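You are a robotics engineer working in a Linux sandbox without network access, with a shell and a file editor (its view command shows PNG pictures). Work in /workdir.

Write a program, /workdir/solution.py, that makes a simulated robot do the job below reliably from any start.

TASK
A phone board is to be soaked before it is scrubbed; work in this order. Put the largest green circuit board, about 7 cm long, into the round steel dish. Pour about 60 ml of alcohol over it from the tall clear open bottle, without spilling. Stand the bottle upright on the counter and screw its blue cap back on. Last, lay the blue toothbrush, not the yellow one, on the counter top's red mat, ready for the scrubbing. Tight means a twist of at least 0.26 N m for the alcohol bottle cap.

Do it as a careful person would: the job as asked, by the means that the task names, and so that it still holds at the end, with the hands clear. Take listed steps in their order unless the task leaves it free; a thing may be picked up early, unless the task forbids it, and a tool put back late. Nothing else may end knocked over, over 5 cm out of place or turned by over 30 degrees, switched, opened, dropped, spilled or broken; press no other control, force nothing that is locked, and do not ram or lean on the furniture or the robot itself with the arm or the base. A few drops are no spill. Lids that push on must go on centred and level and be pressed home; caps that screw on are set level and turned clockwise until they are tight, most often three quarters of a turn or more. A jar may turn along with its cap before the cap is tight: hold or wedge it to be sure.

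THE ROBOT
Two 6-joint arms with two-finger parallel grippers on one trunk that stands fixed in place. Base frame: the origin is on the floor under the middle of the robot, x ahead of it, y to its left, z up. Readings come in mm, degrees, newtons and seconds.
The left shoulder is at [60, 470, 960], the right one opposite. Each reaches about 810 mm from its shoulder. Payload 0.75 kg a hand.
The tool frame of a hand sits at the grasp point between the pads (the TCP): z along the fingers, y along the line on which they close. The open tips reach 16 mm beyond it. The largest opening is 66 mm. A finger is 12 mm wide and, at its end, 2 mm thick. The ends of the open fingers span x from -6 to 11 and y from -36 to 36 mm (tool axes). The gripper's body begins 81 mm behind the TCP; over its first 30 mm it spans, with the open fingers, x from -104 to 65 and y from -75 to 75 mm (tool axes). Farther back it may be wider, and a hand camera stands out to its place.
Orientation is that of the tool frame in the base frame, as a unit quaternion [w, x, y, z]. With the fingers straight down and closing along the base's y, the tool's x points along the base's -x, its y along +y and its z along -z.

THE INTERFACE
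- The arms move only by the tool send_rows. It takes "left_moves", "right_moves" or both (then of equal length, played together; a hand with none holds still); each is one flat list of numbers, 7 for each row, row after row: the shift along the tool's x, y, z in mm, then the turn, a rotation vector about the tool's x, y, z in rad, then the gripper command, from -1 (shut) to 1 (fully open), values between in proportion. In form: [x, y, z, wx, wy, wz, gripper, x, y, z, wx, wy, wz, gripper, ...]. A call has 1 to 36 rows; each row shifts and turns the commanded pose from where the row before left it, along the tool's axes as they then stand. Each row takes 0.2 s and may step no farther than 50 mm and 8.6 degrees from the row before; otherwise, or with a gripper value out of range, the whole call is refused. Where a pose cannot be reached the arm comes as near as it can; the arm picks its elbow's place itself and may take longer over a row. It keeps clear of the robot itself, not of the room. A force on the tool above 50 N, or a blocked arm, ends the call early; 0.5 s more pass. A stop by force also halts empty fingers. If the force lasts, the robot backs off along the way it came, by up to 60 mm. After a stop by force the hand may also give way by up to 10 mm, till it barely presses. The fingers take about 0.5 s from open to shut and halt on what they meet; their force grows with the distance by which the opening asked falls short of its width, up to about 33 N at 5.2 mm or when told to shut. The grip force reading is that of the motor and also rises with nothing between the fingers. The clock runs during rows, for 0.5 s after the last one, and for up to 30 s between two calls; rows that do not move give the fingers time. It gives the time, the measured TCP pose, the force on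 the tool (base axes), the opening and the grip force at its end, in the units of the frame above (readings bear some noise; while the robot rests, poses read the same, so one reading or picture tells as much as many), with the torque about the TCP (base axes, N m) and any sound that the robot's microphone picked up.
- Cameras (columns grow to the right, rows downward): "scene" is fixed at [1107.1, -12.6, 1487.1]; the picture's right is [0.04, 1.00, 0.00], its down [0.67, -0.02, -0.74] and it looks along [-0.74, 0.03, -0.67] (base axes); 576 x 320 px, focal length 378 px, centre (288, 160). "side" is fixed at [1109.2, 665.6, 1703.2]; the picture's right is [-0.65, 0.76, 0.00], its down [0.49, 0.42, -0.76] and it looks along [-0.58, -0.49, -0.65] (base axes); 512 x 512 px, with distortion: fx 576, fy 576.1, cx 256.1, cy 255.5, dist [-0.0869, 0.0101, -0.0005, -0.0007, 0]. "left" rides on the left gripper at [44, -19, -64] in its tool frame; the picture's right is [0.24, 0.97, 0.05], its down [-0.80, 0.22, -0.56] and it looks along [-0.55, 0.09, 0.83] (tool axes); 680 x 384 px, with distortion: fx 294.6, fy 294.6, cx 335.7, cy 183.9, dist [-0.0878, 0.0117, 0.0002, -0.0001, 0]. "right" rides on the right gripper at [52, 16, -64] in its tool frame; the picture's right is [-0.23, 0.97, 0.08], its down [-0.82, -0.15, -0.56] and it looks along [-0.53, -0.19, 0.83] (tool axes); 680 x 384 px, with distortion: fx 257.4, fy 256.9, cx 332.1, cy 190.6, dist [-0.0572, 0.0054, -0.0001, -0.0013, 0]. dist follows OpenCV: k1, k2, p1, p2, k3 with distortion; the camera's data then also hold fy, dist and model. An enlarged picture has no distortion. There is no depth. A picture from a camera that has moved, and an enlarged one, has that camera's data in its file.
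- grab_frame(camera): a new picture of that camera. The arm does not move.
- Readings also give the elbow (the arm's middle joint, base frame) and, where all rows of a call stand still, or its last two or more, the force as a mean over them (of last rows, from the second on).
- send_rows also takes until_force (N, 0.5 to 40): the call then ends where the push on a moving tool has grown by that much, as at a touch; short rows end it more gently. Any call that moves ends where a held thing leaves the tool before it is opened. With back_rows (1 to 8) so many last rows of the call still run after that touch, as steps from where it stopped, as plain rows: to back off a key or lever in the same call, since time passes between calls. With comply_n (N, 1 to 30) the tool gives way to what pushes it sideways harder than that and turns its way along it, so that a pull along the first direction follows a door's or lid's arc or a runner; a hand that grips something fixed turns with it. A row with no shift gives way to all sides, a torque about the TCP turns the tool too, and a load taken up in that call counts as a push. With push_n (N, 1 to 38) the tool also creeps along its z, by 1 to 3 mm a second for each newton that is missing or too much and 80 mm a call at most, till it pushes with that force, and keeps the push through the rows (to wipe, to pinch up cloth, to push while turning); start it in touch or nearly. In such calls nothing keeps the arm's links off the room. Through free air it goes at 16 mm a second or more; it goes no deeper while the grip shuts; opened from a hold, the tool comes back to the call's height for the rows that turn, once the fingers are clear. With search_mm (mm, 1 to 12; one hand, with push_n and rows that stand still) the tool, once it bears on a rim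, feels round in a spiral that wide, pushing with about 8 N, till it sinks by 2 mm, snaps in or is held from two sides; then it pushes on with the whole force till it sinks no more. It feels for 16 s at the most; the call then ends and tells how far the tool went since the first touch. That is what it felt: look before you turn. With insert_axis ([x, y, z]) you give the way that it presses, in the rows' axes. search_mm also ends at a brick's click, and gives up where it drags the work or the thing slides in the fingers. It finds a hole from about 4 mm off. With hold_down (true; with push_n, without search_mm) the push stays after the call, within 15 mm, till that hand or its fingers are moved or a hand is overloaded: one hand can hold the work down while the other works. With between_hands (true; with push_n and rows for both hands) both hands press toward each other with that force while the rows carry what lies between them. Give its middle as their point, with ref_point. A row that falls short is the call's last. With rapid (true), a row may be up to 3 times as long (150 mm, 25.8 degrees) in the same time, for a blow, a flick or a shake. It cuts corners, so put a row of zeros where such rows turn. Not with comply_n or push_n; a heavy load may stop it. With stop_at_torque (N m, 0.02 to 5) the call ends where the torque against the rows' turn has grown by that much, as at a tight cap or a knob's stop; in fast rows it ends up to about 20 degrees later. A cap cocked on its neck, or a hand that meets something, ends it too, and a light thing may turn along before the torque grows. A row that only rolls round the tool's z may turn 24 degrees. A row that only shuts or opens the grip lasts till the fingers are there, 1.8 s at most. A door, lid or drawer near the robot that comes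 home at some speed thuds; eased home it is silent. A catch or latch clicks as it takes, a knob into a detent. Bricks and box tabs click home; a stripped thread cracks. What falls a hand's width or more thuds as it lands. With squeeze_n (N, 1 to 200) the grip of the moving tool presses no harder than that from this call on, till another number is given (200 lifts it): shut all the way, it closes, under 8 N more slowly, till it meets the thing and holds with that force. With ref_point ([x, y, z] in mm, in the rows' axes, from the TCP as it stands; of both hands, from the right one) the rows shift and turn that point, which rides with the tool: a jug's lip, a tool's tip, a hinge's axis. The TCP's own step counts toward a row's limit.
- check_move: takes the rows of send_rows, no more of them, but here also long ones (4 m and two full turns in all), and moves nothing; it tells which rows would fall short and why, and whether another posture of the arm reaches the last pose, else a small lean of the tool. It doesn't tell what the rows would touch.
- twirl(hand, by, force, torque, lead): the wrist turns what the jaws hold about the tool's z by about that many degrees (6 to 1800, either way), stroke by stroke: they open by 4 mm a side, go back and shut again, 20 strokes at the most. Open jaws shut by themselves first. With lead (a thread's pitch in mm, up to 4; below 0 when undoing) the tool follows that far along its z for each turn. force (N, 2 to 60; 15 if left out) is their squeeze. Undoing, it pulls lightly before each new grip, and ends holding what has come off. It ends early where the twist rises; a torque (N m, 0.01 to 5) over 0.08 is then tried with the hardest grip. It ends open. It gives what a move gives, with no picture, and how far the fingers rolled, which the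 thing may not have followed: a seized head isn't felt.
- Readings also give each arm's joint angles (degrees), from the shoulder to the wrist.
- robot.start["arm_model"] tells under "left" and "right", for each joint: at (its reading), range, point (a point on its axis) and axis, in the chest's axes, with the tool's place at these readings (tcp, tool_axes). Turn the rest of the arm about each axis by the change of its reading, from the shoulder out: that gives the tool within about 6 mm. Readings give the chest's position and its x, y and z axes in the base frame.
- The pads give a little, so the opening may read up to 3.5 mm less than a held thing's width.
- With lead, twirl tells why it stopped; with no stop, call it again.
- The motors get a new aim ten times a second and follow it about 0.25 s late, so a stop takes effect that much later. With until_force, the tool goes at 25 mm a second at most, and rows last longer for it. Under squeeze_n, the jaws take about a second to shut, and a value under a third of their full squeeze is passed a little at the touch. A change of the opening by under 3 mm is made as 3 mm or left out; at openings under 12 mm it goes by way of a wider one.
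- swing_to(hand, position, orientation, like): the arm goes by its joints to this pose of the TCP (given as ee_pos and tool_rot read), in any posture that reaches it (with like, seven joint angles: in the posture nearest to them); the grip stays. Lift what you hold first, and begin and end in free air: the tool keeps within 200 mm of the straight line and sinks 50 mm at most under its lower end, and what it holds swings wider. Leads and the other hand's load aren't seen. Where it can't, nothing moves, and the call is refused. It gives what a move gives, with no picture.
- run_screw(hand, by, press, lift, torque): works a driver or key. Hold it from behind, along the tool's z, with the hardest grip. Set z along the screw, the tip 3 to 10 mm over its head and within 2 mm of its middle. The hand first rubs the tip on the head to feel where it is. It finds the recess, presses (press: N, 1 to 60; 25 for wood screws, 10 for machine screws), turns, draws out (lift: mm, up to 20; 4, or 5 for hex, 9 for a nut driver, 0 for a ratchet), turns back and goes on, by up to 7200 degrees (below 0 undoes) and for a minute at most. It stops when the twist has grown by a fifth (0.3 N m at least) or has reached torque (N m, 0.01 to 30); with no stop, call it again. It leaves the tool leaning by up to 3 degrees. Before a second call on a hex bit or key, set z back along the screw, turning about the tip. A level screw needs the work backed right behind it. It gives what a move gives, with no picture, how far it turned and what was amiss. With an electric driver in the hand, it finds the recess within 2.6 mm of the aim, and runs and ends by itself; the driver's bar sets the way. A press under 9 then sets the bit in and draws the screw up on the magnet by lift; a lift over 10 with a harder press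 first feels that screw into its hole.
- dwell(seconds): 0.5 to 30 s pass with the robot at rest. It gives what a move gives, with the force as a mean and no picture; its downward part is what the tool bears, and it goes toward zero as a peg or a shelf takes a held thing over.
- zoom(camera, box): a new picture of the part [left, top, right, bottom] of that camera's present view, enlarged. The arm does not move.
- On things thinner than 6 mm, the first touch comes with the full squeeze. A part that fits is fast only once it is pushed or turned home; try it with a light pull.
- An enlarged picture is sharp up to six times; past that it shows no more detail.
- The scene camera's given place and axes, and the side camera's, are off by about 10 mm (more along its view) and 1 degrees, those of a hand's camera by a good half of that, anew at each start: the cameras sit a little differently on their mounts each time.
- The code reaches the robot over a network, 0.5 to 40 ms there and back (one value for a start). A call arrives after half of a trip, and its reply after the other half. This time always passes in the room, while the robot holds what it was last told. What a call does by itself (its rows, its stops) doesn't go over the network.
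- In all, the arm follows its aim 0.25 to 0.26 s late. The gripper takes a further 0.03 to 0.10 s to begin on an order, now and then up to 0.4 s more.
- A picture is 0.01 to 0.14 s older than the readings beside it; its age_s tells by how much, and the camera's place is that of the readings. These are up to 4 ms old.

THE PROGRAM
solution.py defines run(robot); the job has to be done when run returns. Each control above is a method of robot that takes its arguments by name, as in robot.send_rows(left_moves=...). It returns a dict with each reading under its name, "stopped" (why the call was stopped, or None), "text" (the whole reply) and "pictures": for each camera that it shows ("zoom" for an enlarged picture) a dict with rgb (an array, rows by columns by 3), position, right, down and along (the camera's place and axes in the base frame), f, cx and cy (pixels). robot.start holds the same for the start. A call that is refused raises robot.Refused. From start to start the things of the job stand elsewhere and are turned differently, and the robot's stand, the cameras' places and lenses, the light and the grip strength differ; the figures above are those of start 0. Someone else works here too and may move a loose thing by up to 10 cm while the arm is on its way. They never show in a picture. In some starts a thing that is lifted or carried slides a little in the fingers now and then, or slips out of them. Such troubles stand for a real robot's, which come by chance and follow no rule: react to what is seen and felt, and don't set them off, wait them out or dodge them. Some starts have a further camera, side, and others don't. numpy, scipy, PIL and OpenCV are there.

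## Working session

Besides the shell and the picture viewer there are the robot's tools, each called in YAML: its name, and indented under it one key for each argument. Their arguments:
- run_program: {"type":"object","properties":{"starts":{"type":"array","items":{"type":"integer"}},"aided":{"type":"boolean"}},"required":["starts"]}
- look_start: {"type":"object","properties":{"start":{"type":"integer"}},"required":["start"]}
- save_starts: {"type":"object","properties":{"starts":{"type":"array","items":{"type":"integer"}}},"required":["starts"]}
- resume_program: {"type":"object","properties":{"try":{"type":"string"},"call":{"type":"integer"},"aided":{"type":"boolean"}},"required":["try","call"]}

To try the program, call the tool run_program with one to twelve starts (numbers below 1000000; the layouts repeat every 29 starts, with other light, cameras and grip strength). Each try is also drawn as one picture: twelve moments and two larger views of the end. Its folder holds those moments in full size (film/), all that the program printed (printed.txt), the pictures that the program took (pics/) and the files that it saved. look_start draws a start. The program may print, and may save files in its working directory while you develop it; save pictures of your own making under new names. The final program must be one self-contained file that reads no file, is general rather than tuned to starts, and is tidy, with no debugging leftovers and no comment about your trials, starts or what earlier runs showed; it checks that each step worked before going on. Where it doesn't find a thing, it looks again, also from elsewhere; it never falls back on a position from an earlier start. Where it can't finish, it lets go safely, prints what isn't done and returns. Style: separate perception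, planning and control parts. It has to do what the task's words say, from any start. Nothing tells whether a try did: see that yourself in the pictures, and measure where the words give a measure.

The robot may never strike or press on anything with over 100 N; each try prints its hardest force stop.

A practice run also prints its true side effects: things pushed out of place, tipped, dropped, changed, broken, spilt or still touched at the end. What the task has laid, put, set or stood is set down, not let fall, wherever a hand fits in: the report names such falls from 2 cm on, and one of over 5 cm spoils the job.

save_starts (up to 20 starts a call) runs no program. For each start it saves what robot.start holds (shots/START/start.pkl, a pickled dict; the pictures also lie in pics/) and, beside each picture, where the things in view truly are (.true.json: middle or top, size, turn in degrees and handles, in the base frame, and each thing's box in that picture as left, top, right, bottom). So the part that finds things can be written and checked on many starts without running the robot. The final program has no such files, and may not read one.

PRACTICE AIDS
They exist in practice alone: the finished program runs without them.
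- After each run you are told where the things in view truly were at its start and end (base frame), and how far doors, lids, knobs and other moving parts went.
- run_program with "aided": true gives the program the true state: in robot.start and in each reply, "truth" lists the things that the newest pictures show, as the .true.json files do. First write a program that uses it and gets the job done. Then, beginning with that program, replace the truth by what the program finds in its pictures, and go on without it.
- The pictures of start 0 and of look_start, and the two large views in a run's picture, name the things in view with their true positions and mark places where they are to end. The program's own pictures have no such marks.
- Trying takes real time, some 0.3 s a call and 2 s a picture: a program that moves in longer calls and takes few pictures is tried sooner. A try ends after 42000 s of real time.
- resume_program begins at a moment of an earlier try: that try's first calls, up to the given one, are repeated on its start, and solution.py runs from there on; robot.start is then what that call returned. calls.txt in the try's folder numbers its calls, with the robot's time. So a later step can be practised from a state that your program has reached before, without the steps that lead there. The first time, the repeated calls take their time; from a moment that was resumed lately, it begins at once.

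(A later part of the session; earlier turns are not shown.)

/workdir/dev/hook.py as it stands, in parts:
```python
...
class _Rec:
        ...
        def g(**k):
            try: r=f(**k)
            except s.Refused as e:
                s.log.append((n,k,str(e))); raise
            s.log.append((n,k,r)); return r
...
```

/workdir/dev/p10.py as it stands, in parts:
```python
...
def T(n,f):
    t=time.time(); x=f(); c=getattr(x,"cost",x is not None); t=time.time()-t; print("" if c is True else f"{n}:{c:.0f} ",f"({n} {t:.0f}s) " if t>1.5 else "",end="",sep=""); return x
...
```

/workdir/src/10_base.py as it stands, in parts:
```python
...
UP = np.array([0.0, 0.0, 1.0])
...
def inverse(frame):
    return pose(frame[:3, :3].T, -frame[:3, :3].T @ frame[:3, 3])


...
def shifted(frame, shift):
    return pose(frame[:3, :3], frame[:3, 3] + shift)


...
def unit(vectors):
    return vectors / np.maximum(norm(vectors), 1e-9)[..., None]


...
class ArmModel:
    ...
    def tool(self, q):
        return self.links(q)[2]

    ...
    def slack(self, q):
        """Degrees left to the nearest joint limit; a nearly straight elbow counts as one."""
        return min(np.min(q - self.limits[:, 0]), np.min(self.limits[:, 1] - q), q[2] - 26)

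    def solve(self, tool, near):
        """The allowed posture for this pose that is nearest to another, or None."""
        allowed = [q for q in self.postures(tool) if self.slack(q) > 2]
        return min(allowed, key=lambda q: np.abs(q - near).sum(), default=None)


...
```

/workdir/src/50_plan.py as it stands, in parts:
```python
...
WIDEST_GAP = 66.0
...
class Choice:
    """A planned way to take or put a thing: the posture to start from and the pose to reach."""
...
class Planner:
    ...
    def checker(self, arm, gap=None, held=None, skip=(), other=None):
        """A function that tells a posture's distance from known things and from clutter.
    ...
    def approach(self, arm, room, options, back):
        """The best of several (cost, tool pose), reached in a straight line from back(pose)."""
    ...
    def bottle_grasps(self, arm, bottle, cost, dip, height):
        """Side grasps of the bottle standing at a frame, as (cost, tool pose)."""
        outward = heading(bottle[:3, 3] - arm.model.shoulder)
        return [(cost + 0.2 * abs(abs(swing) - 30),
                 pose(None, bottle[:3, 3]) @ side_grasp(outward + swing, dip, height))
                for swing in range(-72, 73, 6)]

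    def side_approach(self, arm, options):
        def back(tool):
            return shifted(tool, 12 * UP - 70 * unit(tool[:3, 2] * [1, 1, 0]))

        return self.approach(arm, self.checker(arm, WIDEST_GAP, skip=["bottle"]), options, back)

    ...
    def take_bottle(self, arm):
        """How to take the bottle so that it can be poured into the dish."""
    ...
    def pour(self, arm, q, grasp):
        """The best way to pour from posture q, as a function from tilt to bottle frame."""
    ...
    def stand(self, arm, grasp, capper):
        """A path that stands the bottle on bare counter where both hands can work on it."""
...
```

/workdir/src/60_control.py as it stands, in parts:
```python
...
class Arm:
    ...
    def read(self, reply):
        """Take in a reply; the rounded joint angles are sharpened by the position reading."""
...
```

```bash
cd /workdir && cat src/50_plan.py
```

```text
# ======================================================================================
# Planning
# ======================================================================================

WIDEST_GAP = 66.0
FINGERTIP = np.array([3.0, 0.0, 16.0])
PLATFORM_FRONT, PLATFORM_TOP = 208.0, 880.0
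CLUTTER_HEIGHT = 112.0
SAFE_TILT = 66.0

# Upright cylinders (x, radius, height) that enclose each thing.
HULLS = {"board": [(-14, 29, 4), (14, 29, 4)], "dish": [(0, 50, 43)], "cap": [(0, 15.5, 16)],
         "bottle": [(0, 29.5, 106), (0, 25, 114), (0, 20, 122), (0, 15.5, 151)],
         "brush": [(x, 9, 14) for x in range(-84, 85, 14)], "mat": []}
# Points on the skin of the things that are carried.
SKINS = {"board": wire(box((-31, 31), (-21, 21), (0, 4)), 22),
         "brush": wire(box((-92, 92), (-5, 5), (2, 12)), 22),
         "cap": np.vstack([circle(CAP_RADIUS, z, 10) for z in (0, CAP_HEIGHT)]),
         "bottle": np.vstack([circle(np.interp(z, *BOTTLE_PROFILE), z, 12)
                              for z in (0, 25, 50, 75, 96, 103, 110, 117, 124, 148)])}
# Hand poses (x, y, z, azimuth, dip, roll) of the left arm, mirrored for the right, which
# cover the counter and turn every joint enough for the calibration.
SURVEY = [(410, 400, 1160, 30, 50, -160), (590, 370, 1040, 0, 40, 140),
          (380, 80, 1160, 20, 40, 180), (360, 280, 1040, 20, 40, 160),
          (340, 280, 1160, -40, 50, 60), (470, 400, 1040, -20, 40, 0),
          (300, 60, 1160, 0, 70, 60), (520, 290, 1040, -50, 80, -100),
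          (310, -20, 1080, -10, 40, 0), (420, 390, 1160, -80, 50, 180),
          (440, 380, 1160, -50, 40, 180), (360, 380, 1160, -20, 50, -140)]
REST = (340, 400, 1090, -10, 90, 0)


def mirrored(hand, x, y, z, azimuth, dip, roll):
    side = 1 if hand == "left" else -1
    return pose(pointing(side * azimuth, dip, side * roll), [x, side * y, z])


def fine_steps(model, a, b, mm, degrees):
    """Postures after a up to b, so close that the tool steps at most mm and degrees."""
    count = int(np.abs(b - a).max() / (2 * degrees)) + 1
    while True:
        steps = np.linspace(a, b, count + 1)
        tools = [model.tool(q) for q in steps]
        worst = np.max([np.divide(apart(*pair), (mm, degrees)) for pair in zip(tools, tools[1:])])
        if worst <= 1:
            return list(steps[1:])
        count = int(count * worst) + 1


def trace(model, q, tools):
    """Postures that lead from q in straight lines through the tool poses, or None."""
    path = []
    for before, after in zip([model.tool(q), *tools], tools):
        for tool in between(before, after, 15, 5):
            nearest = model.solve(tool, q)
            if nearest is None or np.abs(nearest - q).max() > 16:
                return None
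            path.append(q := nearest)
    return path


def top_grasp(x, z, yaw, lean=0.0, roll=0.0):
    """Tool pose in a thing's frame, from above, with the fingertips at x and height z."""
    turn = rot("x", roll) @ pointing(yaw, 90 - lean)
    return pose(turn, [x, 0, z + 6 * abs(np.sin(np.radians(lean)))]) @ pose(None, -FINGERTIP)


def side_grasp(azimuth, dip, height):
    """Tool pose in the bottle's frame."""
    return pose(pointing(azimuth, dip), height * UP) @ pose(None, [0, 0, 4])


def pouring(dish, azimuth, tilt):
    """The bottle's frame when tipped toward an azimuth, with its lip low over the dish."""
    back = np.interp(tilt, [0, 30, SAFE_TILT], [82, 42, 14])
    frame = pose(rot("y", tilt), [-back, 0, 0]) @ pose(None, [-NECK_RADIUS, 0, -BOTTLE_HEIGHT])
    heights = np.arange(BOTTLE_HEIGHT)
    x, _, z = apply(frame, np.c_[np.interp(heights, *BOTTLE_PROFILE), 0 * heights, heights]).T
    floor = np.interp(-x - DISH_RADIUS, [4, 9, 11], [DISH_HEIGHT + 7, DISH_HEIGHT, 14])
    return pose(rot("z", azimuth), dish[:3, 3] + np.max(floor - z) * UP) @ frame


def volume_kept(tilt):
    """The millilitres that stay in the bottle when it is held at a tilt for long."""
    z = np.arange(1.5, BOTTLE_HEIGHT)
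    radii = np.interp(z, *BOTTLE_PROFILE) - BOTTLE_WALL
    edge = np.clip((radii[-1] - (BOTTLE_HEIGHT - z) / np.tan(np.radians(tilt))) / radii, -1, 1)
    return np.sum(radii ** 2 * (np.arccos(edge) - edge * np.sqrt(1 - edge ** 2))) / 1000


def tilt_keeping(volume):
    return brentq(lambda tilt: volume_kept(tilt) - np.clip(volume, 5, 250), 60, 110)


def height_in_dish(grasp, gap):
    """How low the board goes in the dish before fingers opened to a gap meet the rim."""
    points = apply(grasp, np.vstack([wire(part, 1.5) for part in finger_parts(gap)]))
    outside = norm(points[:, :2]) > DISH_RADIUS - 1
    return max(DISH_HEIGHT - points[outside, 2].min(), 2)


@lru_cache
def hand_points(model, gap):
    body = body_parts(gap, model.mount[:3, 3])
    return np.unique(np.vstack([wire(part, 18) for part in finger_parts(gap)]
                               + [wire(part, 28) for part in body]), axis=0)


def arm_points(model, q, gap):
    """Points on the hand and along the forearm, and the radius that goes with each."""
    elbow, wrist, tool = model.links(q)
    hand = apply(tool, hand_points(model, round(gap)))
    return np.vstack([hand, np.linspace(wrist, elbow, 9)]), np.r_[np.zeros(len(hand)), [42] * 9]


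@dataclass
class Choice:
    """A planned way to take or put a thing: the posture to start from and the pose to reach."""

    cost: float
    q: np.ndarray
    tool: np.ndarray


class Planner:
    """Chooses grasps and collision-free paths. It only reads the arms' state."""

    def __init__(self, scene):
        self.scene = scene

    def checker(self, arm, gap=None, held=None, skip=(), other=None):
        """A function that tells a posture's distance from known things and from clutter.

        held is the carried thing's (name, frame in the tool), other the other arm's posture.
        """
        scene = self.scene
        gap = arm.gap if gap is None else gap
        skip = {*skip, *(held or ())[:1]}
        hulls = np.array([[*apply(frame, [x, 0, height]), radius]
                          for name, frame in scene.things.items() if name not in skip
                          for x, radius, height in HULLS[name]] + [[0, 0, 0, 0]])
        if other is not None:
            other_points, other_radii = arm_points(arm.other.model, other, WIDEST_GAP)
            trees = [(cKDTree(other_points[other_radii == r]), r) for r in np.unique(other_radii)]

        def room(q):
            points, radii = arm_points(arm.model, q, gap)
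            if held:
                points = np.vstack([points, apply(arm.model.tool(q) @ held[1], SKINS[held[0]])])
                radii = np.r_[radii, np.zeros(len(points) - len(radii))]
            x, y, z = points.T
            aside = np.hypot(x[:, None] - hulls[:, 0], y[:, None] - hulls[:, 1]) - hulls[:, 3]
            known = [np.maximum(aside, z[:, None] - hulls[:, 2]).min(1), z - scene.counter + 12,
                     np.maximum(x - PLATFORM_FRONT, z - PLATFORM_TOP)]
            if other is not None:
                known += [tree.query(points, distance_upper_bound=140)[0] - r for tree, r in trees]
            clutter = np.maximum(scene.ground.read(scene.ground.clutter_distance, points),
                                 z - scene.counter - CLUTTER_HEIGHT)
            return np.array([np.min(known - radii), np.min(clutter - radii)])

        return room

    @staticmethod
    def risk(arm, room, path):
        """The cost of passing close to things or to joint limits; infinite for a collision."""
        if path is None:
            return np.inf
        known, clutter = np.min([room(q) for q in path[::-2]], axis=0)
        slack = min(min(arm.model.slack(q), abs(q[4]) - 5) for q in path)
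        if known < 2:
            return np.inf
        return 4 * max(12 - known, 0) + 2 * max(4 - clutter, 0) + 2 * max(9 - slack, 0)

    def approach(self, arm, room, options, back):
        """The best of several (cost, tool pose), reached in a straight line from back(pose)."""
        best = Choice(np.inf, None, None)
        for cost, tool in sorted(options, key=lambda option: option[0]):
            if cost >= best.cost:
                break
            for q in arm.model.postures(back(tool)):
                if arm.model.slack(q) > 2 and (q[4] > 0) == (tool[2, 2] < -0.6):
                    path = trace(arm.model, q, [tool])
                    total = cost + self.risk(arm, room, path and [q, *path])
                    best = min(best, Choice(total, q, tool), key=lambda choice: choice.cost)
        return best

    def route(self, arm, goal):
        """Postures from the arm's present one to a goal, over whatever stands between."""
        room = self.checker(arm, held=arm.held, other=arm.other.q)
        ends = [arm.goal, goal]
        need = np.min([[28, 12], room(ends[0]) - 3, room(ends[1]) - 3], axis=0)
        rest = arm.model.postures(mirrored(arm.hand, *REST))[0]
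        best = (-np.inf, None)
        for via, lift in itertools.product(([], [rest]), (0, 50, 110, 180, 260)):
            path = [self.raised(arm, ends[0], lift), *via, self.raised(arm, goal, lift), goal]
            spare = min(np.min(room(q) - need) for a, b in zip([ends[0], *path], path)
                        for q in fine_steps(arm.model, a, b, 25, 12))
            if spare >= 0:
                return path
            best = max(best, (spare, path), key=lambda pair: pair[0])
        if best[0] < -6:
            raise Trouble(f"the {arm.hand} arm has no free way")
        return best[1]

    def raised(self, arm, q, height):
        """A posture like q with the tool at least so high over the counter."""
        tool = arm.model.tool(q)
        lift = max(self.scene.counter + height - tool[2, 3], 0) * UP
        inward = unit((arm.model.shoulder - tool[:3, 3]) * [1, 1, 0])
        found = (arm.model.solve(shifted(tool, lift + pull * inward), q) for pull in (0, 20, 50, 90))
        return next((p for p in found if p is not None), q) if lift.any() else q

    def vantage(self, arm, target, dip, distance, avoid=()):
        """A posture from which the arm's camera sees a target, but not along given azimuths."""
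        room = self.checker(arm, held=arm.held, other=arm.other.q)
        blockers, radii = arm_points(arm.other.model, arm.other.q, arm.other.gap)
        if "bottle" in self.scene.things:
            bottle = apply(self.scene.things["bottle"], np.outer(range(0, 150, 25), UP))
            if norm(bottle - target).min() > 30:
                blockers, radii = np.vstack([blockers, bottle]), np.r_[radii, [29] * len(bottle)]
        options = []
        for azimuth, drop in itertools.product(range(-180, 180, 15), (0, -6, 12)):
            sight = pointing(azimuth, dip - drop)[:, 2]
            nearer = (target - blockers) @ sight > 40
            free = (norm(np.cross(blockers - target, sight)) - radii)[nearer].min(initial=99)
            cost = 8 * abs(drop) + 8 * max(55 - free, 0)
            cost += sum(8 * max(60 - abs(wrap(azimuth - other)), 0) for other in avoid)
            for roll in range(0, 360, 30):
                camera = pose(pointing(azimuth, dip - drop, roll) @ rot("x", -18),
                              target - distance * sight)
                for q in arm.model.postures(camera @ inverse(arm.model.mount))[:1]:
                    if arm.model.slack(q) > 5 and q[4] > 15:
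                        options.append((cost + np.abs(q - arm.q) @ [1, 1, 1, 0.5, 0.5, 0.3], q))
        for _, q in sorted(options, key=lambda option: option[0]):
            if np.all(room(q) > [32, 15]):
                return q
        raise Trouble(f"the {arm.hand} camera finds no place to look from")

    def place(self, arm, name, grasp):
        """Where to put down the board or the brush, which is held with a given grasp."""
        room = self.checker(arm, GAPS[name][1], (name, inverse(grasp)),
                            ["dish"] if name == "board" else [])
        if name == "board":
            middle = self.scene.things["dish"][:3, 3] + height_in_dish(grasp, GAPS[name][1]) * UP
            options = [(0, pose(rot("z", yaw), middle) @ grasp) for yaw in range(0, 360, 10)]
            options = [(0.02 * apart(tool, arm.tool)[1], tool) for _, tool in options]
        else:
            options = [(abs(roll) + abs(skew) + abs(shift), self.scene.things["mat"]
                        @ pose(rot("z", yaw + skew) @ rot("x", roll), [0, shift, 7])
                        @ shifted(grasp, -5 * UP))
                       for yaw in (0, 180) for skew in (-8, 0, 8) for shift in (-12, 0, 12)
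                       for roll in range(-42, 43, 7)]
        return self.approach(arm, room, options, lambda tool: shifted(tool, HOVER[name] * UP))

    def pick(self, arm, name):
        """How to take the board, the cap or the brush from the counter."""
        if name == "board":
            grasps = [(2 * abs(lean), top_grasp(0.45 * lean * way, 0, 90 - 90 * way, lean))
                      for way in (1, -1) for lean in range(-30, 31, 5)]
        elif name == "brush":
            grasps = [(0.2 * x + 0.5 * abs(lean) + 1.5 * abs(roll),
                       top_grasp(x, 0.22 * abs(roll), yaw, lean, roll))
                      for x in (10, 40) for yaw in (0, 180) for lean in range(-30, 31, 15)
                      for roll in (-16, -8, 0, 8, 16)]
        else:
            grasps = [(0, top_grasp(0, 2.5, yaw)) for yaw in range(0, 360, 15)]
        room = self.checker(arm, GAPS[name][0], skip=[name])
        best = Choice(np.inf, None, None)
        for cost, grasp in sorted(grasps, key=lambda option: option[0]):
            tool = self.scene.things[name] @ grasp
            cost += 0.03 * apart(tool, arm.tool)[1]
            if cost < best.cost:
                choice = self.approach(arm, room, [(cost, tool)], lambda t: shifted(t, 55 * UP))
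                if choice.cost < best.cost and name != "cap":
                    choice.cost += self.place(arm, name, grasp).cost
                best = min(best, choice, key=lambda choice: choice.cost)
        return best

    def bottle_grasps(self, arm, bottle, cost, dip, height):
        """Side grasps of the bottle standing at a frame, as (cost, tool pose)."""
        outward = heading(bottle[:3, 3] - arm.model.shoulder)
        return [(cost + 0.2 * abs(abs(swing) - 30),
                 pose(None, bottle[:3, 3]) @ side_grasp(outward + swing, dip, height))
                for swing in range(-72, 73, 6)]

    def side_approach(self, arm, options):
        def back(tool):
            return shifted(tool, 12 * UP - 70 * unit(tool[:3, 2] * [1, 1, 0]))

        return self.approach(arm, self.checker(arm, WIDEST_GAP, skip=["bottle"]), options, back)

    def steady(self, arm, bottle):
        """How to hold the standing bottle, low enough for the other hand to turn the cap."""
        return self.side_approach(arm, self.bottle_grasps(arm, bottle, 0, 10, 72))

    def take_bottle(self, arm):
        """How to take the bottle so that it can be poured into the dish."""
        bottle = self.scene.things["bottle"]
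        choices = [self.side_approach(arm, self.bottle_grasps(arm, bottle, *style))
                   for style in ((0, 22, 64), (6, 10, 75), (12, 25, 78), (24, 10, 88))]
        for choice in sorted(choices, key=lambda choice: choice.cost):
            if choice.cost < np.inf and self.pour(
                    arm, arm.model.solve(choice.tool, choice.q), inverse(bottle) @ choice.tool):
                return choice
        return Choice(np.inf, None, None)

    def carry(self, arm, q, grasp, bottle):
        """Postures that carry the upright bottle to a frame, as low as is free; or None."""
        room = self.checker(arm, held=("bottle", inverse(grasp)))
        ends = [arm.model.tool(q) @ inverse(grasp), bottle]
        for height in (14, 32, 60, 125):
            over = [shifted(end, (self.scene.counter + height - end[2, 3]) * UP) for end in ends]
            path = trace(arm.model, q, [frame @ grasp for frame in (*over, bottle)])
            if path:
                need = np.min([[14, 8], room(path[0]) - 2, room(path[-1]) - 2], axis=0)
                if all(np.all(room(step) >= need) for step in path):
                    return path
        return None

    def pour(self, arm, q, grasp):
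        """The best way to pour from posture q, as a function from tilt to bottle frame."""
        dish = self.scene.things["dish"]
        room = self.checker(arm, held=("bottle", inverse(grasp)), skip=["dish", "board"])
        ways = []
        for azimuth, spin in itertools.product(range(-180, 180, 15), (-60, -40, 40, 60)):
            def frames(tilt, azimuth=azimuth, spin=spin):
                return pouring(dish, azimuth, tilt) @ pose(rot("z", spin - heading(grasp[:3, 2])))

            swing = abs(wrap(azimuth + spin - heading(arm.model.tool(q)[:3, 2])))
            first = arm.model.solve(frames(0) @ grasp, q) if swing < 100 else None
            if first is not None:
                tools = [frames(tilt) @ grasp for tilt in range(0, 105, 8)]
                risk = self.risk(arm, room, trace(arm.model, first, tools))
                ways.append((risk + 0.1 * swing + 0.3 * (60 - abs(spin)), frames, tools))
        for cost, frames, tools in sorted(ways, key=lambda way: way[0]):
            path = self.carry(arm, q, grasp, frames(0)) if cost < np.inf else None
            if path and trace(arm.model, path[-1], tools):
                return frames
        return None

    def stand(self, arm, grasp, capper):
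        """A path that stands the bottle on bare counter where both hands can work on it."""
        ground, things = self.scene.ground, self.scene.things
        now = arm.tool @ inverse(grasp)
        spots = grid((280, -240), (560, 200), 14).reshape(-1, 2)

        def gap_to(*points):
            return np.min([norm(spots - point[:2]) for point in points], axis=0)

        brush, mat = (gap_to(*apply(things[name], box((-70, 0, 70), [0], [0])))
                      for name in ("brush", "mat"))
        cap, dish = gap_to(things["cap"][:3, 3]), gap_to(things["dish"][:3, 3])
        bare = ground.read(ground.bare_radius, spots)
        excess = np.maximum([gap_to(now[:3, 3]), gap_to(capper.model.shoulder) - 500, 115 - cap,
                             115 - dish, 110 - brush, 170 - mat, 55 - bare], 0)
        costs = [0.03, 0.4, 0.6, 0.5, 0.5, 0.3, 1.0] @ excess
        free = np.flatnonzero((bare > 38) & (cap > 75) & (dish > 88) & (brush > 60))
        best = (np.inf, None)
        for index in free[np.argsort(costs[free])]:
            if costs[index] + 8 >= best[0]:
                break
            bottle = pose(None, [*spots[index], self.scene.counter])
            if capper.model.solve(bottle @ top_grasp(0, BOTTLE_HEIGHT + 22, 0), capper.q) is None:
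                continue
            later = Planner(replace(self.scene, things={**things, "bottle": bottle}))
            cost = costs[index] + later.steady(capper.other, bottle).cost
            cost += later.pick(capper, "cap").cost if cost < best[0] else 0
            for swing in (0, 25, -25, 50, -50) if cost < best[0] else ():
                frame = bottle @ pose(rot("z", heading(now[:3, 0]) + swing))
                total = cost + self.side_approach(arm, [(0.1 * abs(swing), frame @ grasp)]).cost
                if total < best[0] and (path := self.carry(arm, arm.goal, grasp, frame)):
                    best = (total, path)
        note("stand", best[0])
        return best[1]


# Openings (to take, to let go) and the height from which each thing is put down.
GAPS = {"board": (60, 47), "cap": (48, 42), "brush": (28, 22)}
HOVER = {"board": 55, "brush": 40}
```

```bash
cd /workdir && cat src/60_control.py && cat dev/hook.py && cat dev/lv.py && cat dev/p10.py
```

```text
# ======================================================================================
# Control
# ======================================================================================

class Arm:
    """Moves one arm along joint paths, making up for the sag and the play in its joints.

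    A joint comes to rest short of its aim by a lead that depends on its load and on the way
    it last moved. The lead's three terms are learnt from the moves in free air; what they
    leave over at the present posture is kept as a trim for either way.
    """

    LEAD = np.array([[0, 0.15, 0], [-0.19, 0.3, 0.13], [-0.1, 0.13, 0.08],
                     [-0.35, 0.14, 0.15], [-0.3, 0.18, 0.2], [0, 0.2, 0]])
    LEAD_DOUBT = np.array([[0.03, 0.1, 0.03]] * 3 + [[0.3, 0.1, 0.2]] * 3)

    def __init__(self, robot, hand):
        self.robot, self.hand = robot, hand
        self.nominal = ArmModel(robot.start, hand)
        self.model = self.nominal
        self.grip, self.held = 1.0, None
        self.other = None
        self.lead = self.LEAD.copy()
        self.doubt = np.array([np.diag(row ** 2) for row in self.LEAD_DOUBT])
        self.read(robot.start)
        self.forget_aim()

    def read(self, reply):
        """Take in a reply; the rounded joint angles are sharpened by the position reading."""
        q = np.array(reply[self.hand + "_joint angles"])[ArmModel.MOVING]
        place = self.nominal.tool(q)[:3, 3]
        lever = np.transpose([(self.nominal.tool(q + step)[:3, 3] - place) / 0.1
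                              for step in 0.1 * np.eye(6)])
        miss = reply[self.hand + "_ee_pos"] - place
        self.q = q + lever.T @ np.linalg.solve(lever @ lever.T + 10 * np.eye(3), miss)
        self.gap = reply[self.hand + "_finger_gap"]
        self.reply = reply

    @property
    def tool(self):
        return self.model.tool(self.q)

    def forget_aim(self):
        """After a stop the robot takes the measured pose of each arm as its command."""
        self.aim, self.goal = self.q.copy(), self.q.copy()
        self.way, self.trim = np.zeros(6), np.zeros((2, 6))
        sag, *play = (self.lead * self._terms(self.q, np.ones(6))).T
        self.way = np.clip(-sag / np.maximum(sum(play), 0.05), -0.9, 0.9)

    def _terms(self, q, way):
        load = 1.7 if self.held and self.held[0] == "bottle" else 0.0
        torques = self.nominal.torques(q, load)
        return np.c_[torques, way, way * np.abs(torques)]

    def _aim_for(self, q):
        trim = (self.trim * [1 - self.way, 1 + self.way]).mean(0)
        return q + (self.lead * self._terms(q, self.way)).sum(1) + trim

    def _learn(self, moved):
        for joint in np.flatnonzero(moved):
            terms = self._terms(self.q, self.way)[joint]
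            surprise = (self.aim - self.q)[joint] - self.lead[joint] @ terms
            if abs(surprise) < 0.7:
                spread = self.doubt[joint] @ terms
                gain = spread / (terms @ spread + 0.02)
                self.lead[joint] += gain * surprise
                self.doubt[joint] -= np.outer(gain, spread)

    def swing(self, q):
        """Go to a posture by the joints; this also makes the robot's command known exactly."""
        self.goal, self.way, self.trim = q, np.zeros(6), np.zeros((2, 6))
        self.aim = self._aim_for(q)
        tool = self.nominal.tool(self.aim)
        self.read(self.robot.swing_to(
            hand=self.hand, position=tool[:3, 3].tolist(), like=np.insert(q, 2, 0).tolist(),
            orientation=Rotation.from_matrix(tool[:3, :3]).as_quat()[[3, 0, 1, 2]].tolist()))

    def send(self, aims, **options):
        """Command these joint aims, one a row. Returns why the arm stopped early, or None."""
        for first in range(0, len(aims), 36):
            rows = []
            for aim in aims[first:first + 36]:
                step = inverse(self.nominal.tool(self.aim)) @ self.nominal.tool(aim)
                rows += [*step[:3, 3], *np.radians(to_rotvec(step[:3, :3])), self.grip]
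                self.aim = np.array(aim)
            moves = {self.hand + "_moves": [float(value) for value in rows]}
            self.read(self.robot.send_rows(**moves, **options))
            if self.reply["stopped"]:
                note("stop", self.hand, self.reply["stopped"])
                self.forget_aim()
                self.other.forget_aim()
                return self.reply["stopped"]
        return None

    def play(self, goals, **options):
        """Pass one goal posture a row."""
        aims = []
        for goal in goals:
            change = goal - self.goal
            self.way = np.clip(self.way + np.clip(change / 0.08, -1, 1), -1, 1)
            self.trim = self.trim * np.exp(-np.abs(change[:5]).max() / 20)
            self.goal = goal
            aims += fine_steps(self.nominal, (aims or [self.aim])[-1], self._aim_for(goal), 49, 8.4)
        return self.send(aims + aims[-1:], **options)

    def follow(self, path, mm=36, degrees=7, free=True, **options):
        """Go through the postures of a path, at about mm and degrees a row at the most."""
        steps = [self.goal]
        for q in path:
            steps += fine_steps(self.nominal, steps[-1], q, mm, degrees)
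        tools = [self.nominal.tool(q) for q in steps]
        rows = np.maximum([np.divide(apart(*pair), (mm, degrees)).max()
                           for pair in zip(tools, tools[1:])],
                          np.abs(np.diff(steps, axis=0)).max(1) / 12)
        clock = np.r_[0, np.cumsum(rows + 1e-6)]
        pace = np.r_[0.5, np.ones(int(clock[-1])), 0.5]
        ticks = np.cumsum(pace) * clock[-1] / pace.sum()
        goals = np.transpose([np.interp(ticks, clock, joint) for joint in np.transpose(steps)])
        stopped = self.play([*goals, goals[-1]], **options)
        if free and not stopped:
            self._learn((np.abs(self.way) == 1) & (np.abs(goals[-1] - goals[-2]) > 0.1))
        return stopped

    def settle(self, mm=1.0, degrees=0.4, tries=8):
        """Nudge the aim until the arm stands at its goal. For use in free air."""
        tried = np.zeros((2, 6), bool)
        log = []
        for _ in range(tries):
            distance, angle = apart(self.tool, self.model.tool(self.goal))
            log.append(round(distance, 1))
            if distance < mm and angle < degrees:
                break
            before = self.q
            miss = np.clip(self.goal - before, -1.5, 1.5)
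            joints = np.flatnonzero(np.abs(miss) > np.array([1, 1, 1.5, 2.5, 2.5, 5]) * 0.045 * mm)
            ways = np.sign(miss[joints])
            slots = (ways > 0).astype(int), joints
            first_turn = (ways != self.way[joints]) & ~tried[slots]
            self.trim[slots] += (np.where(ways == self.way[joints], miss[joints], 0)
                                 - 0.08 * ways * first_turn)
            tried[slots] = True
            self.way[joints] = ways
            self.send([self._aim_for(self.goal)] * 3)
            beyond = (self.q - self.goal)[joints]
            self.trim[slots] -= np.where(ways * beyond > 0, beyond, 0)
        note("settle", log)

    def relax(self):
        """Stay where the arm stands, pressing on nothing."""
        self.goal, self.way = self.q.copy(), np.zeros(6)
        self.play([self.goal])

    def open_to(self, gap, **options):
        self.grip = float(np.clip(2 * gap / WIDEST_GAP - 1, -1, 1))
        return self.send([self.aim] * 3, **options)

    def blockers(self, q, gap):
        """The parts of this hand, as point sets that may hide things from a camera."""
        return [apply(self.model.tool(q), wire(part, 6))
                for part in finger_parts(gap) + body_parts(gap, self.model.mount[:3, 3])]

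    def _view(self, picture):
        postures = self.nominal.postures(picture_pose(picture) @ inverse(self.nominal.mount))
        q = min(postures, key=lambda p: np.abs(p - self.q).sum(), default=self.q)
        view = View(picture, self.model.camera(q), self.hand, q, self.gap)
        view.blockers = (self.blockers(q, self.gap)[:4]
                         + self.other.blockers(self.other.q, self.other.gap))
        note("view", view)
        return view

    def look(self):
        return self._view(self.robot.grab_frame(camera=self.hand)["pictures"][self.hand])

    def zoom(self, points):
        """An enlarged picture that holds these points."""
        whole = View(self.robot.start["pictures"][self.hand], self.model.camera(self.q))
        pixels = whole.project(points)
        low = np.clip(pixels.min(0), 0, whole.size - 20)
        high = np.clip(pixels.max(0), low + 20, whole.size)
        reply = self.robot.zoom(camera=self.hand, box=[int(value) for value in (*low, *high)])
        return self._view(reply["pictures"]["zoom"])



import pickle as _pk, os as _os, traceback as _tb
np.set_printoptions(precision=2,suppress=True,linewidth=190,legacy='1.25')
class _Rec:
    def __init__(s,r): s._r=r; s.log=[]; s.start=r.start; s.Refused=r.Refused
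    def __getattr__(s,n):
        f=getattr(s._r,n)
        def g(**k):
            try: r=f(**k)
            except s.Refused as e:
                s.log.append((n,k,str(e))); raise
            s.log.append((n,k,r)); return r
        return g
_run=run
def run(robot):
    rec=_Rec(robot)
    try: _run(rec)
    finally: _pk.dump((robot.start,rec.log),open('log.pkl','wb'))
import pickle,sys,glob,json
for _f in sorted(glob.glob('/workdir/src/[1-6]*.py')): exec(compile(open(_f).read(),_f,'exec'))
np.set_printoptions(precision=2,suppress=True,linewidth=190,legacy='1.25')
def loadviews(run):
    out=[]
    for d in pickle.load(open(f'/workdir/runs/{run}/views.pkl','rb')):
        v=View(d,d['frame'],d['hand'],d['q'],d['gap']); v.name=d['name']; v.d=d; out.append(v)
    return out
def circ(c,r,R=np.eye(3),n=90):
    a=np.linspace(0,2*np.pi,n,endpoint=False); return np.array(c)+np.c_[r*np.cos(a),r*np.sin(a),0*a]@R.T
def dots(im,px,col=(255,0,0),s=1,r=0):
    for p in np.reshape(px,(-1,2)):
        if np.all(np.abs(p)<5000): cv2.circle(im,tuple(np.round((p+.5)*s-.5).astype(int).tolist()),r,col,-1)
def big(v,s): return cv2.resize(v.rgb if hasattr(v,'rgb') else v,None,fx=s,fy=s,interpolation=cv2.INTER_CUBIC if s>=1 else cv2.INTER_AREA)
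def show(ims,cols=2,name='m'):
    H=max(i.shape[0] for i in ims); W=max(i.shape[1] for i in ims); rows=(len(ims)+cols-1)//cols
    M=np.zeros((rows*H,cols*W,3),np.uint8)
    for k,i in enumerate(ims):
        if i.ndim==2: i=np.dstack([i]*3)
        M[(k//cols)*H:(k//cols)*H+i.shape[0],(k%cols)*W:(k%cols)*W+i.shape[1]]=i
    cv2.imwrite(f'/workdir/tmp/{name}.png',M[...,::-1])
def logviews(run,errs=None):
    st,log=pickle.load(open(f'/workdir/runs/{run}/log.pkl','rb')); e=np.load(f'/workdir/runs/{errs or run}/err.npy'); out=[]
    for n,k,r in log:
        if n in('grab_frame','zoom') and k['camera'] in HANDS:
            h=k['camera']; p=r['pictures'][h if n=='grab_frame' else 'zoom']; N=ArmModel(st,h); M=ArmModel(st,h,e[HANDS.index(h)])
            q=min(N.postures(picture_pose(p)@inverse(N.mount)),key=lambda x:abs(x-last[h]).sum()); out.append(View(p,M.camera(q),h,q,gaps[h]))
        elif not isinstance(r,str):
            for h in HANDS:
                if h+'_joint angles' in r: last[h]=np.array(r[h+'_joint angles'])[ArmModel.MOVING]; gaps[h]=r[h+'_finger_gap']
    return st,out
last={}; gaps={}
NAMES=dict(board='donor board',dish='steel wash dish',bottle='alcohol bottle',cap='alcohol bottle cap',brush='old toothbrush',mat='red heat mat')
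def calviews(run):
    st,V=logviews(run); e=np.load(f'/workdir/runs/{run}/err.npy'); M={h:ArmModel(st,h,x) for h,x in zip(HANDS,e)}
    for v in V: v.blockers=[apply(M[v.hand].tool(v.q),wire(p,6)) for p in finger_parts(v.gap)+body_parts(v.gap,0)[:2]]
    T={o['name']:o for o in st['truth']}
    return V,T,M
def note(*a): pass
exec(open('/workdir/dev/lv.py').read())
import time
class Fake:
    def __init__(s,st): s.start=st
def setup(r):
    st=pickle.load(open(f'shots/{r}/start.pkl','rb')); z,th,g=pickle.load(open(f'tmp/syn{r}.pkl','rb')); G=Ground.__new__(Ground); G.__dict__=g
    L,R=Arm(Fake(st),'left'),Arm(Fake(st),'right'); L.other=R; R.other=L
    for a in (L,R): a.q=a.goal=a.model.postures(mirrored(a.hand,*REST))[0]
    S=Scene(z,G,th); return L,R,S,Planner(S)
def T(n,f):
    t=time.time(); x=f(); c=getattr(x,"cost",x is not None); t=time.time()-t; print("" if c is True else f"{n}:{c:.0f} ",f"({n} {t:.0f}s) " if t>1.5 else "",end="",sep=""); return x
def note(*a):
    if a[0]=='stand': print('%.0f'%a[1],end=' ')
if __name__=='__main__':
  for r in sys.argv[1:]:
    L,R,S,P=setup(r); print(r,end=' '); rest=R.q
    c=T('board',lambda:P.pick(L,'board')); T('rt',lambda:P.route(L,c.q)); S.things.pop('board')
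    T('van',lambda:P.vantage(R,S.things['bottle'][:3,3]+70*UP,48,230))
    c=T('take',lambda:P.take_bottle(R))
    if c.q is not None:
        T('rt',lambda:P.route(R,c.q)); g=inverse(S.things.pop('bottle'))@c.tool; R.q=R.goal=trace(R.model,c.q,[c.tool])[-1]
        f=T('pour',lambda:P.pour(R,R.q,g)); R.q=R.goal=P.carry(R,R.q,g,f(0))[-1]; print(int(g[2,3]),int(heading(c.tool[:3,2])),int(heading(R.tool[:3,2])),int(heading(f(90)[:3,2])),end=' ')
        p=T('stand',lambda:P.stand(R,g,R))
        if p: S.things['bottle']=R.model.tool(p[-1])@inverse(g); print(S.things['bottle'][:2,3].round(),end=' ')
    R.q=R.goal=rest
    T('cap',lambda:P.pick(R,'cap')); S.things.pop('cap'); c=T('brush',lambda:P.pick(R,'brush')); print()
```

View /workdir/start0/pics/000_side.png

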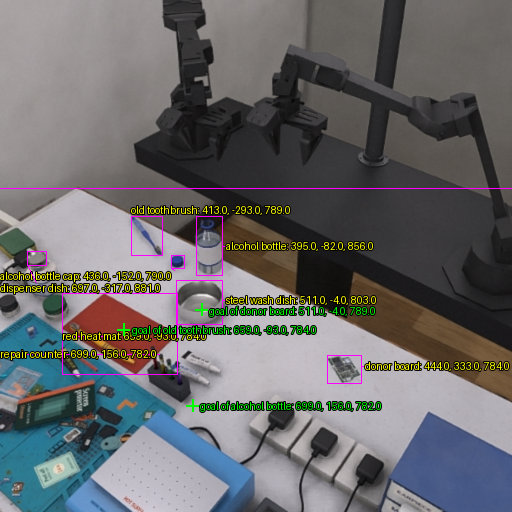

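```bash
cd /workdir && cat dev/p3.py; cat dev/e4.py; cat dev/res.py; cat dev/p7.py; cat dev/mkscene.py; tail -60 solution.py; ls runs; ls runs/007_start22; df -h . | tail -1
```

```text
exec(open('/workdir/dev/lv.py').read())
def unwrap(v,B,S=5,r=28.6):
    a0=heading(-apply(inverse(B),v.eye)); a,h=np.meshgrid(np.radians(a0+np.arange(-65,65,.5)),np.arange(92,30,-1/S))
    px=v.project(apply(B,np.stack([r*np.cos(a),r*np.sin(a),h],-1))).astype(np.float32)
    im=cv2.remap(v.rgb,px[...,0],px[...,1],cv2.INTER_CUBIC)
    for k in range(35,92,5): cv2.line(im,(125,(92-k)*S),(131,(92-k)*S),(255,0,0)); cv2.putText(im,str(k),(132,(92-k)*S+4),0,.35,(255,255,0))
    return im
if __name__=='__main__':
    ims=[]
    for v in loadviews(sys.argv[1]):
        if v.name!='level': continue
        B,x=fit_outline('bottle',[v],v.d['B'],np.array([2,2,2,3,3,0]),(6,4,2,1.5)); print(v.d.get('n'),x,(B-v.d['B'])@[0,0,75,1],B[:3,2]*57.3); ims.append(unwrap(v,B,7))
    show(ims,6)
def run(robot):
    arms={h:Arm(robot,h) for h in HANDS}; L,R=arms['left'],arms['right']; L.other=R; R.other=L
    for a in (L,R): a.swing(a.model.solve(rest_pose(a.hand),a.q))
    V=[]
    for h in HANDS:
        for T in viewpoints(h):
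            go(arms[h],T,mm=44,degrees=7.8); V.append(arms[h].look())
        go(arms[h],rest_pose(h),mm=44,degrees=7.8)
    M,X,med,e,sd=calibrate(robot.start,V); print(round(med,2),len(X)); np.save('err.npy',e); np.save('X.npy',X); np.save('lead.npy',[L.lead,R.lead])
def ball(c,r): return np.array(c)+r*np.vstack([np.eye(3),-np.eye(3)])
def go(a,T,**k):
    q=a.model.solve(T,a.q); assert q is not None,T; s=a.follow([q],**k)
    if s: print('STOP',s)
def line(a,T,mm=15,degrees=4,**k):
    q=a.goal; P=[]
    for t in between(a.model.tool(a.goal),T,10,4):
        q=a.model.solve(t,q); assert q is not None,t; P.append(q)
    s=a.follow(P,mm,degrees,**k)
    if s: print('STOP',s)
def fine(a,**k):
    DBG.clear(); a.settle(**k); print('settle',DBG)
def swing(a,q):
    T0=a.nominal.tool(q)
    a._note(a.robot.swing_to(hand=a.hand,position=T0[:3,3].tolist(),orientation=Rotation.from_matrix(T0[:3,:3]).as_quat(scalar_first=True).tolist(),like=np.insert(q,2,0).tolist())); a.aim=q.copy(); a.goal=q.copy()
SAVED=[]
def keep(name,v,**k):
    SAVED.append(dict(name=name,rgb=v.rgb,frame=v.frame,f=v.focal[0],fy=v.focal[1],cx=v.centre[0]+.5,cy=v.centre[1]+.5,dist=v.dist,hand=v.hand,q=v.q,gap=v.gap,**k)); _pk.dump(SAVED,open('views.pkl','wb'))
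def tru(robot,n):
    r=robot.grab_frame(camera='scene'); return [o for o in r['truth'] if o['name'] in n]
def spy(a,target,az,el,dist):
    best=None
    for roll in range(0,360,15):
        for off in (18,):
            C=pose(pointing(az,el,roll),np.array(target)-dist*pointing(az,el)[:,2])@pose(rot('x',-off)); T=C@inverse(a.model.mount)
            q=a.model.solve(T,a.q)
            if q is None or abs(q[4])<15: continue
            c=np.abs(q-a.q).sum()-3*T[2,3]
            if best is None or c<best[0]: best=(c,q)
    print('spy',best[1]); a.follow([best[1]]); a.send([a.aim]*3)
def resume(robot,run0,sync=HANDS):
    st=_pk.load(open(run0+'/log.pkl','rb'))[0]; now=robot.dwell(seconds=0.5); robot.start={**st,**{k:v for k,v in now.items() if k not in('pictures','truth')}}
    arms={h:Arm(robot,h) for h in HANDS}; L,R=arms['left'],arms['right']; L.other=R; R.other=L
    for h,e in zip(HANDS,np.load(run0+'/err.npy')):
        arms[h].model=ArmModel(st,h,e)
        if h in sync: arms[h].swing(arms[h].q)
    return L,R,{o['name']:o for o in st['truth']}
exec(open('/workdir/dev/lv.py').read())
import time
for r in sys.argv[1:]:
    V,T,M=calviews('008_start'+r); z=T['repair counter']['top'][2]; X=np.load(f'runs/008_start{r}/X.npy')[:,2]-z
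    c=np.arange(-50,50,.5); mode=c[np.exp(-.5*((X[:,None]-c)/2.5)**2).sum(0).argmax()]; s=f'{r:>2} {mode:4.1f}'; t=time.time()
    for n,N in NAMES.items():
        F,sc=search(n,V,z+mode-4,(250,-520),(700,520)); o=T[N]; sup=0
        if n!='mat': F,sup=fit_outline(n,V,F,np.array([2 if n in('board','brush') else 5]*2+[5,0,0,5*(n in('board','brush'))]))
        d=F[:3,3]-[*(o.get('centre') or o['top'])[:2],z]; dy=wrap(heading(F[:3,0])-o['yaw'])
        s+=f' |{sc:.2f} {sup:.2f} '+' '.join(f'{x:4.1f}' for x in d[:3-(n=='mat')])+(f' {dy:4.0f}' if n in('board','brush','mat') else '')
    print(s,int(time.time()-t),flush=True)
exec(open('/workdir/dev/lv.py').read()); sys.path.insert(0,'dev'); from common import truth
_,_,g=pickle.load(open('tmp/scene21.pkl','rb'))
def fr(o,z): return pose(rot('z',o['yaw']),[*(o.get('centre') or o['top'])[:2],z])
C0=fr(truth(21)['repair counter'],0); cells=grid(Ground.LOW,Ground.HIGH,4)
for s in range(29):
    T=truth(s); z=T['repair counter']['top'][2]; M=C0@inverse(fr(T['repair counter'],0)); p=(cells@M[:2,:2].T+M[:2,3]-Ground.LOW)/4
    pickle.dump((z,{n:fr(T[N],z) for n,N in NAMES.items()},{k:ndimage.map_coordinates(v,np.moveaxis(p,-1,0),order=1,mode='nearest') for k,v in g.items()}),open(f'tmp/syn{s}.pkl','wb'))
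def line(a,T,mm=15,degrees=4,**k):
    q=a.goal; P=[]
    for t in between(a.model.tool(a.goal),T,10,4):
        q=a.model.solve(t,q); assert q is not None,t; P.append(q)
    s=a.follow(P,mm,degrees,**k)
    if s: print('STOP',s)
def fine(a,**k):
    DBG.clear(); a.settle(**k); print('settle',DBG)
def swing(a,q):
    T0=a.nominal.tool(q)
    a._note(a.robot.swing_to(hand=a.hand,position=T0[:3,3].tolist(),orientation=Rotation.from_matrix(T0[:3,:3]).as_quat(scalar_first=True).tolist(),like=np.insert(q,2,0).tolist())); a.aim=q.copy(); a.goal=q.copy()
SAVED=[]
def keep(name,v,**k):
    SAVED.append(dict(name=name,rgb=v.rgb,frame=v.frame,f=v.focal[0],fy=v.focal[1],cx=v.centre[0]+.5,cy=v.centre[1]+.5,dist=v.dist,hand=v.hand,q=v.q,gap=v.gap,**k)); _pk.dump(SAVED,open('views.pkl','wb'))
def tru(robot,n):
    r=robot.grab_frame(camera='scene'); return [o for o in r['truth'] if o['name'] in n]
def spy(a,target,az,el,dist):
    best=None
    for roll in range(0,360,15):
        for off in (18,):
            C=pose(pointing(az,el,roll),np.array(target)-dist*pointing(az,el)[:,2])@pose(rot('x',-off)); T=C@inverse(a.model.mount)
            q=a.model.solve(T,a.q)
            if q is None or abs(q[4])<15: continue
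            c=np.abs(q-a.q).sum()-3*T[2,3]
            if best is None or c<best[0]: best=(c,q)
    print('spy',best[1]); a.follow([best[1]]); a.send([a.aim]*3)
def resume(robot,run0,sync=HANDS):
    st=_pk.load(open(run0+'/log.pkl','rb'))[0]; now=robot.dwell(seconds=0.5); robot.start={**st,**{k:v for k,v in now.items() if k not in('pictures','truth')}}
    arms={h:Arm(robot,h) for h in HANDS}; L,R=arms['left'],arms['right']; L.other=R; R.other=L
    for h,e in zip(HANDS,np.load(run0+'/err.npy')):
        arms[h].model=ArmModel(st,h,e)
        if h in sync: arms[h].swing(arms[h].q)
    return L,R,{o['name']:o for o in st['truth']}
def run(robot):
    arms={h:Arm(robot,h) for h in HANDS}; L,R=arms['left'],arms['right']; L.other=R; R.other=L
    for a in (L,R): a.swing(a.model.solve(rest_pose(a.hand),a.q))
    V=[]
    for h in HANDS:
        for T in viewpoints(h):
            go(arms[h],T,mm=44,degrees=7.8); V.append(arms[h].look())
        go(arms[h],rest_pose(h),mm=44,degrees=7.8)
    M,X,med,e,sd=calibrate(robot.start,V); print(round(med,2),len(X)); np.save('err.npy',e); np.save('X.npy',X); np.save('lead.npy',[L.lead,R.lead])

import pickle as _pk, os as _os, traceback as _tb
np.set_printoptions(precision=2,suppress=True,linewidth=190,legacy='1.25')
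class _Rec:
    def __init__(s,r): s._r=r; s.log=[]; s.start=r.start; s.Refused=r.Refused
    def __getattr__(s,n):
        f=getattr(s._r,n)
        def g(**k):
            try: r=f(**k)
            except s.Refused as e:
                s.log.append((n,k,str(e))); raise
            s.log.append((n,k,r)); return r
        return g
_run=run
def run(robot):
    rec=_Rec(robot)
    try: _run(rec)
    finally: _pk.dump((robot.start,rec.log),open('log.pkl','wb'))
003_start0
004_start0
004_start3
005_start22
006_start22
007_start22
008_start0
008_start1
008_start12
008_start14
008_start17
008_start19
008_start20
008_start21
008_start4
008_start5
008_start7
008_start8
calls.txt
film
film.png
log.pkl
pics
printed.txt
solution.py
views.pkl
/dev/vda        252G  2.3G   79G   3% /
```

```bash
cd /workdir && python - <<'E'
import re
p='src/50_plan.py'; s=open(p).read()
s=s.replace('''    def approach(self, arm, room, options, back):
        """The best of several (cost, tool pose), reached in a straight line from back(pose)."""''','''    def approach(self, arm, room, options, back, wrists=(1,)):
        """The best of several (cost, tool pose), reached in a straight line from back(pose).

        wrists holds the signs that the wrist's pitch may have.
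        """''')
s=s.replace("arm.model.slack(q) > 2 and (q[4] > 0) == (tool[2, 2] < -0.6):","arm.model.slack(q) > 2 and np.sign(q[4]) in wrists:")
s=s.replace('''    def side_approach(self, arm, options):
        def back(tool):
            return shifted(tool, 12 * UP - 70 * unit(tool[:3, 2] * [1, 1, 0]))

        return self.approach(arm, self.checker(arm, WIDEST_GAP, skip=["bottle"]), options, back)
''','''    def side_approach(self, arm, options, wrists=(1, -1)):
        room = self.checker(arm, WIDEST_GAP, skip=["bottle"])
        return self.approach(arm, room, options, backed_off, wrists)
''')
s=s.replace('''def pouring(dish,''','''def backed_off(tool):
    """The pose from which a side grasp is approached."""
    return shifted(tool, 12 * UP - 70 * unit(tool[:3, 2] * [1, 1, 0]))


def pouring(dish,''',1)
a=s.index("    def take_bottle"); b=s.index("    def carry")
s=s[:a]+'''    def take_bottle(self, arm):
        """How to take the bottle so that it can be poured into the dish."""
        bottle = self.scene.things["bottle"]
        choices = [self.side_approach(arm, self.bottle_grasps(arm, bottle, *style), [wrist])
                   for style in ((0, 22, 64), (6, 10, 75), (12, 25, 78), (24, 10, 88))
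                   for wrist in (1, -1)]
        for choice in sorted(choices, key=lambda choice: choice.cost):
            if choice.cost < np.inf and self.pour(
                    arm, arm.model.solve(choice.tool, choice.q), inverse(bottle) @ choice.tool):
                return choice
        return Choice(np.inf, None, None)

'''+s[b:]
s=s.replace('''                total = cost + self.side_approach(arm, [(0.1 * abs(swing), frame @ grasp)]).cost
''','''                total = self.side_approach(arm, [(cost + 0.1 * abs(swing), frame @ grasp)],
                                           [np.sign(arm.q[4])]).cost
''')
open(p,'w').write(s)
p='dev/p10.py'; s=open(p).read()
s=s.replace("c=T('take',lambda:P.take_bottle(R))","A=R; c=T('take',lambda:P.take_bottle(R))\n    if c.cost>20:\n        d=T('takeL',lambda:P.take_bottle(L))\n        if d.cost<c.cost: c=d; A=L")
a=s.index("    if c.q is not None:"); b=s.index("    R.q=R.goal=rest")
s=s[:a]+re.sub(r'\bR\b','A',s[a:b]).replace('P.stand(A,g,A)','P.stand(A,g,R)').replace("print(int(g[2,3]),","print(int(A.q[4]),int(g[2,3]),")+s[b:]
open(p,'w').write(s)
E
export OMP_NUM_THREADS=1; (python dev/p10.py $(seq 0 14) > tmp/a.txt 2>&1 & python dev/p10.py $(seq 15 28) > tmp/b.txt 2>&1; wait); cat tmp/a.txt tmp/b.txt
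```

```text
0 board:52 take:0 31 62 79 60 0 38 [406. -44.] cap:1 brush:62 (brush 2s) 
1 board:18 take:0 48 62 82 95 135 9 [336. -58.] cap:0 brush:36 
2 board:1 take:0 55 62 77 95 135 17 [364. -44.] cap:1 brush:40 
3 board:24 take:0 46 62 74 95 135 51 (stand 2s) [434. -58.] cap:5 brush:44 
4 board:21 take:0 39 62 79 75 14 23 [364. -72.] cap:1 brush:34 
5 board:25 take:0 41 62 72 74 14 8 [ 406. -142.] cap:1 brush:43 
6 board:0 take:0 52 62 80 95 135 44 (stand 2s) [420. -58.] cap:1 brush:30 
7 board:1 take:inf takeL:0 66 62 -84 -85 -45 12 [322. -44.] cap:0 brush:19 
8 board:2 take:8 42 74 28 45 105 inf stand:0 cap:0 brush:56 (brush 2s) 
9 board:0 take:0 46 62 11 25 -14 46 (stand 4s) [ 476. -128.] cap:0 brush:18 
10 board:2 take:0 34 62 10 45 105 60 (stand 4s) [462. -86.] cap:1 brush:34 (brush 2s) 
11 board:1 take:0 52 62 70 95 135 18 [ 420. -114.] cap:1 brush:28 
12 board:2 take:0 52 62 9 14 75 66 (stand 2s) [ 476. -100.] cap:5 brush:51 
13 board:39 take:0 46 62 72 90 29 43 [ 364. -226.] cap:1 brush:47 
14 board:20 take:0 24 62 13 44 -14 41 (stand 4s) [ 462. -142.] cap:1 brush:20 
15 board:12 take:0 51 62 65 89 29 84 [ 490. -114.] cap:5 brush:26 
16 board:1 take:1 28 62 80 74 135 35 [350.  -2.] cap:1 brush:26 
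17 board:1 take:0 42 62 3 30 -29 30 [ 448. -128.] cap:0 brush:12 
18 board:18 take:4 33 62 87 75 14 16 [392. -72.] cap:1 brush:47 
19 board:11 take:0 37 62 72 74 14 6 [336. -58.] cap:1 brush:17 
20 board:92 take:inf takeL:0 67 62 -86 -85 -45 37 [ 434. -142.] cap:3 brush:49 
21 board:2 take:0 42 62 86 79 119 7 [336. -58.] cap:0 brush:16 
22 board:2 take:4 37 62 94 80 119 8 [350. -72.] cap:1 brush:9 
23 board:2 take:0 37 62 64 79 119 8 [350. -72.] cap:1 brush:8 
24 board:1 take:0 29 62 79 74 135 9 [378. -86.] cap:0 brush:14 
25 board:0 take:0 42 62 64 79 119 7 [378. -86.] cap:0 brush:26 
26 board:2 take:0 52 62 73 95 135 36 (stand 2s) [434. -72.] cap:2 brush:30 
27 board:3 take:0 71 62 63 120 59 35 [ 448. -128.] cap:0 brush:18 
28 board:2 take:2 60 62 72 105 45 35 (stand 3s) [ 322. -128.] cap:0 brush:2 
```

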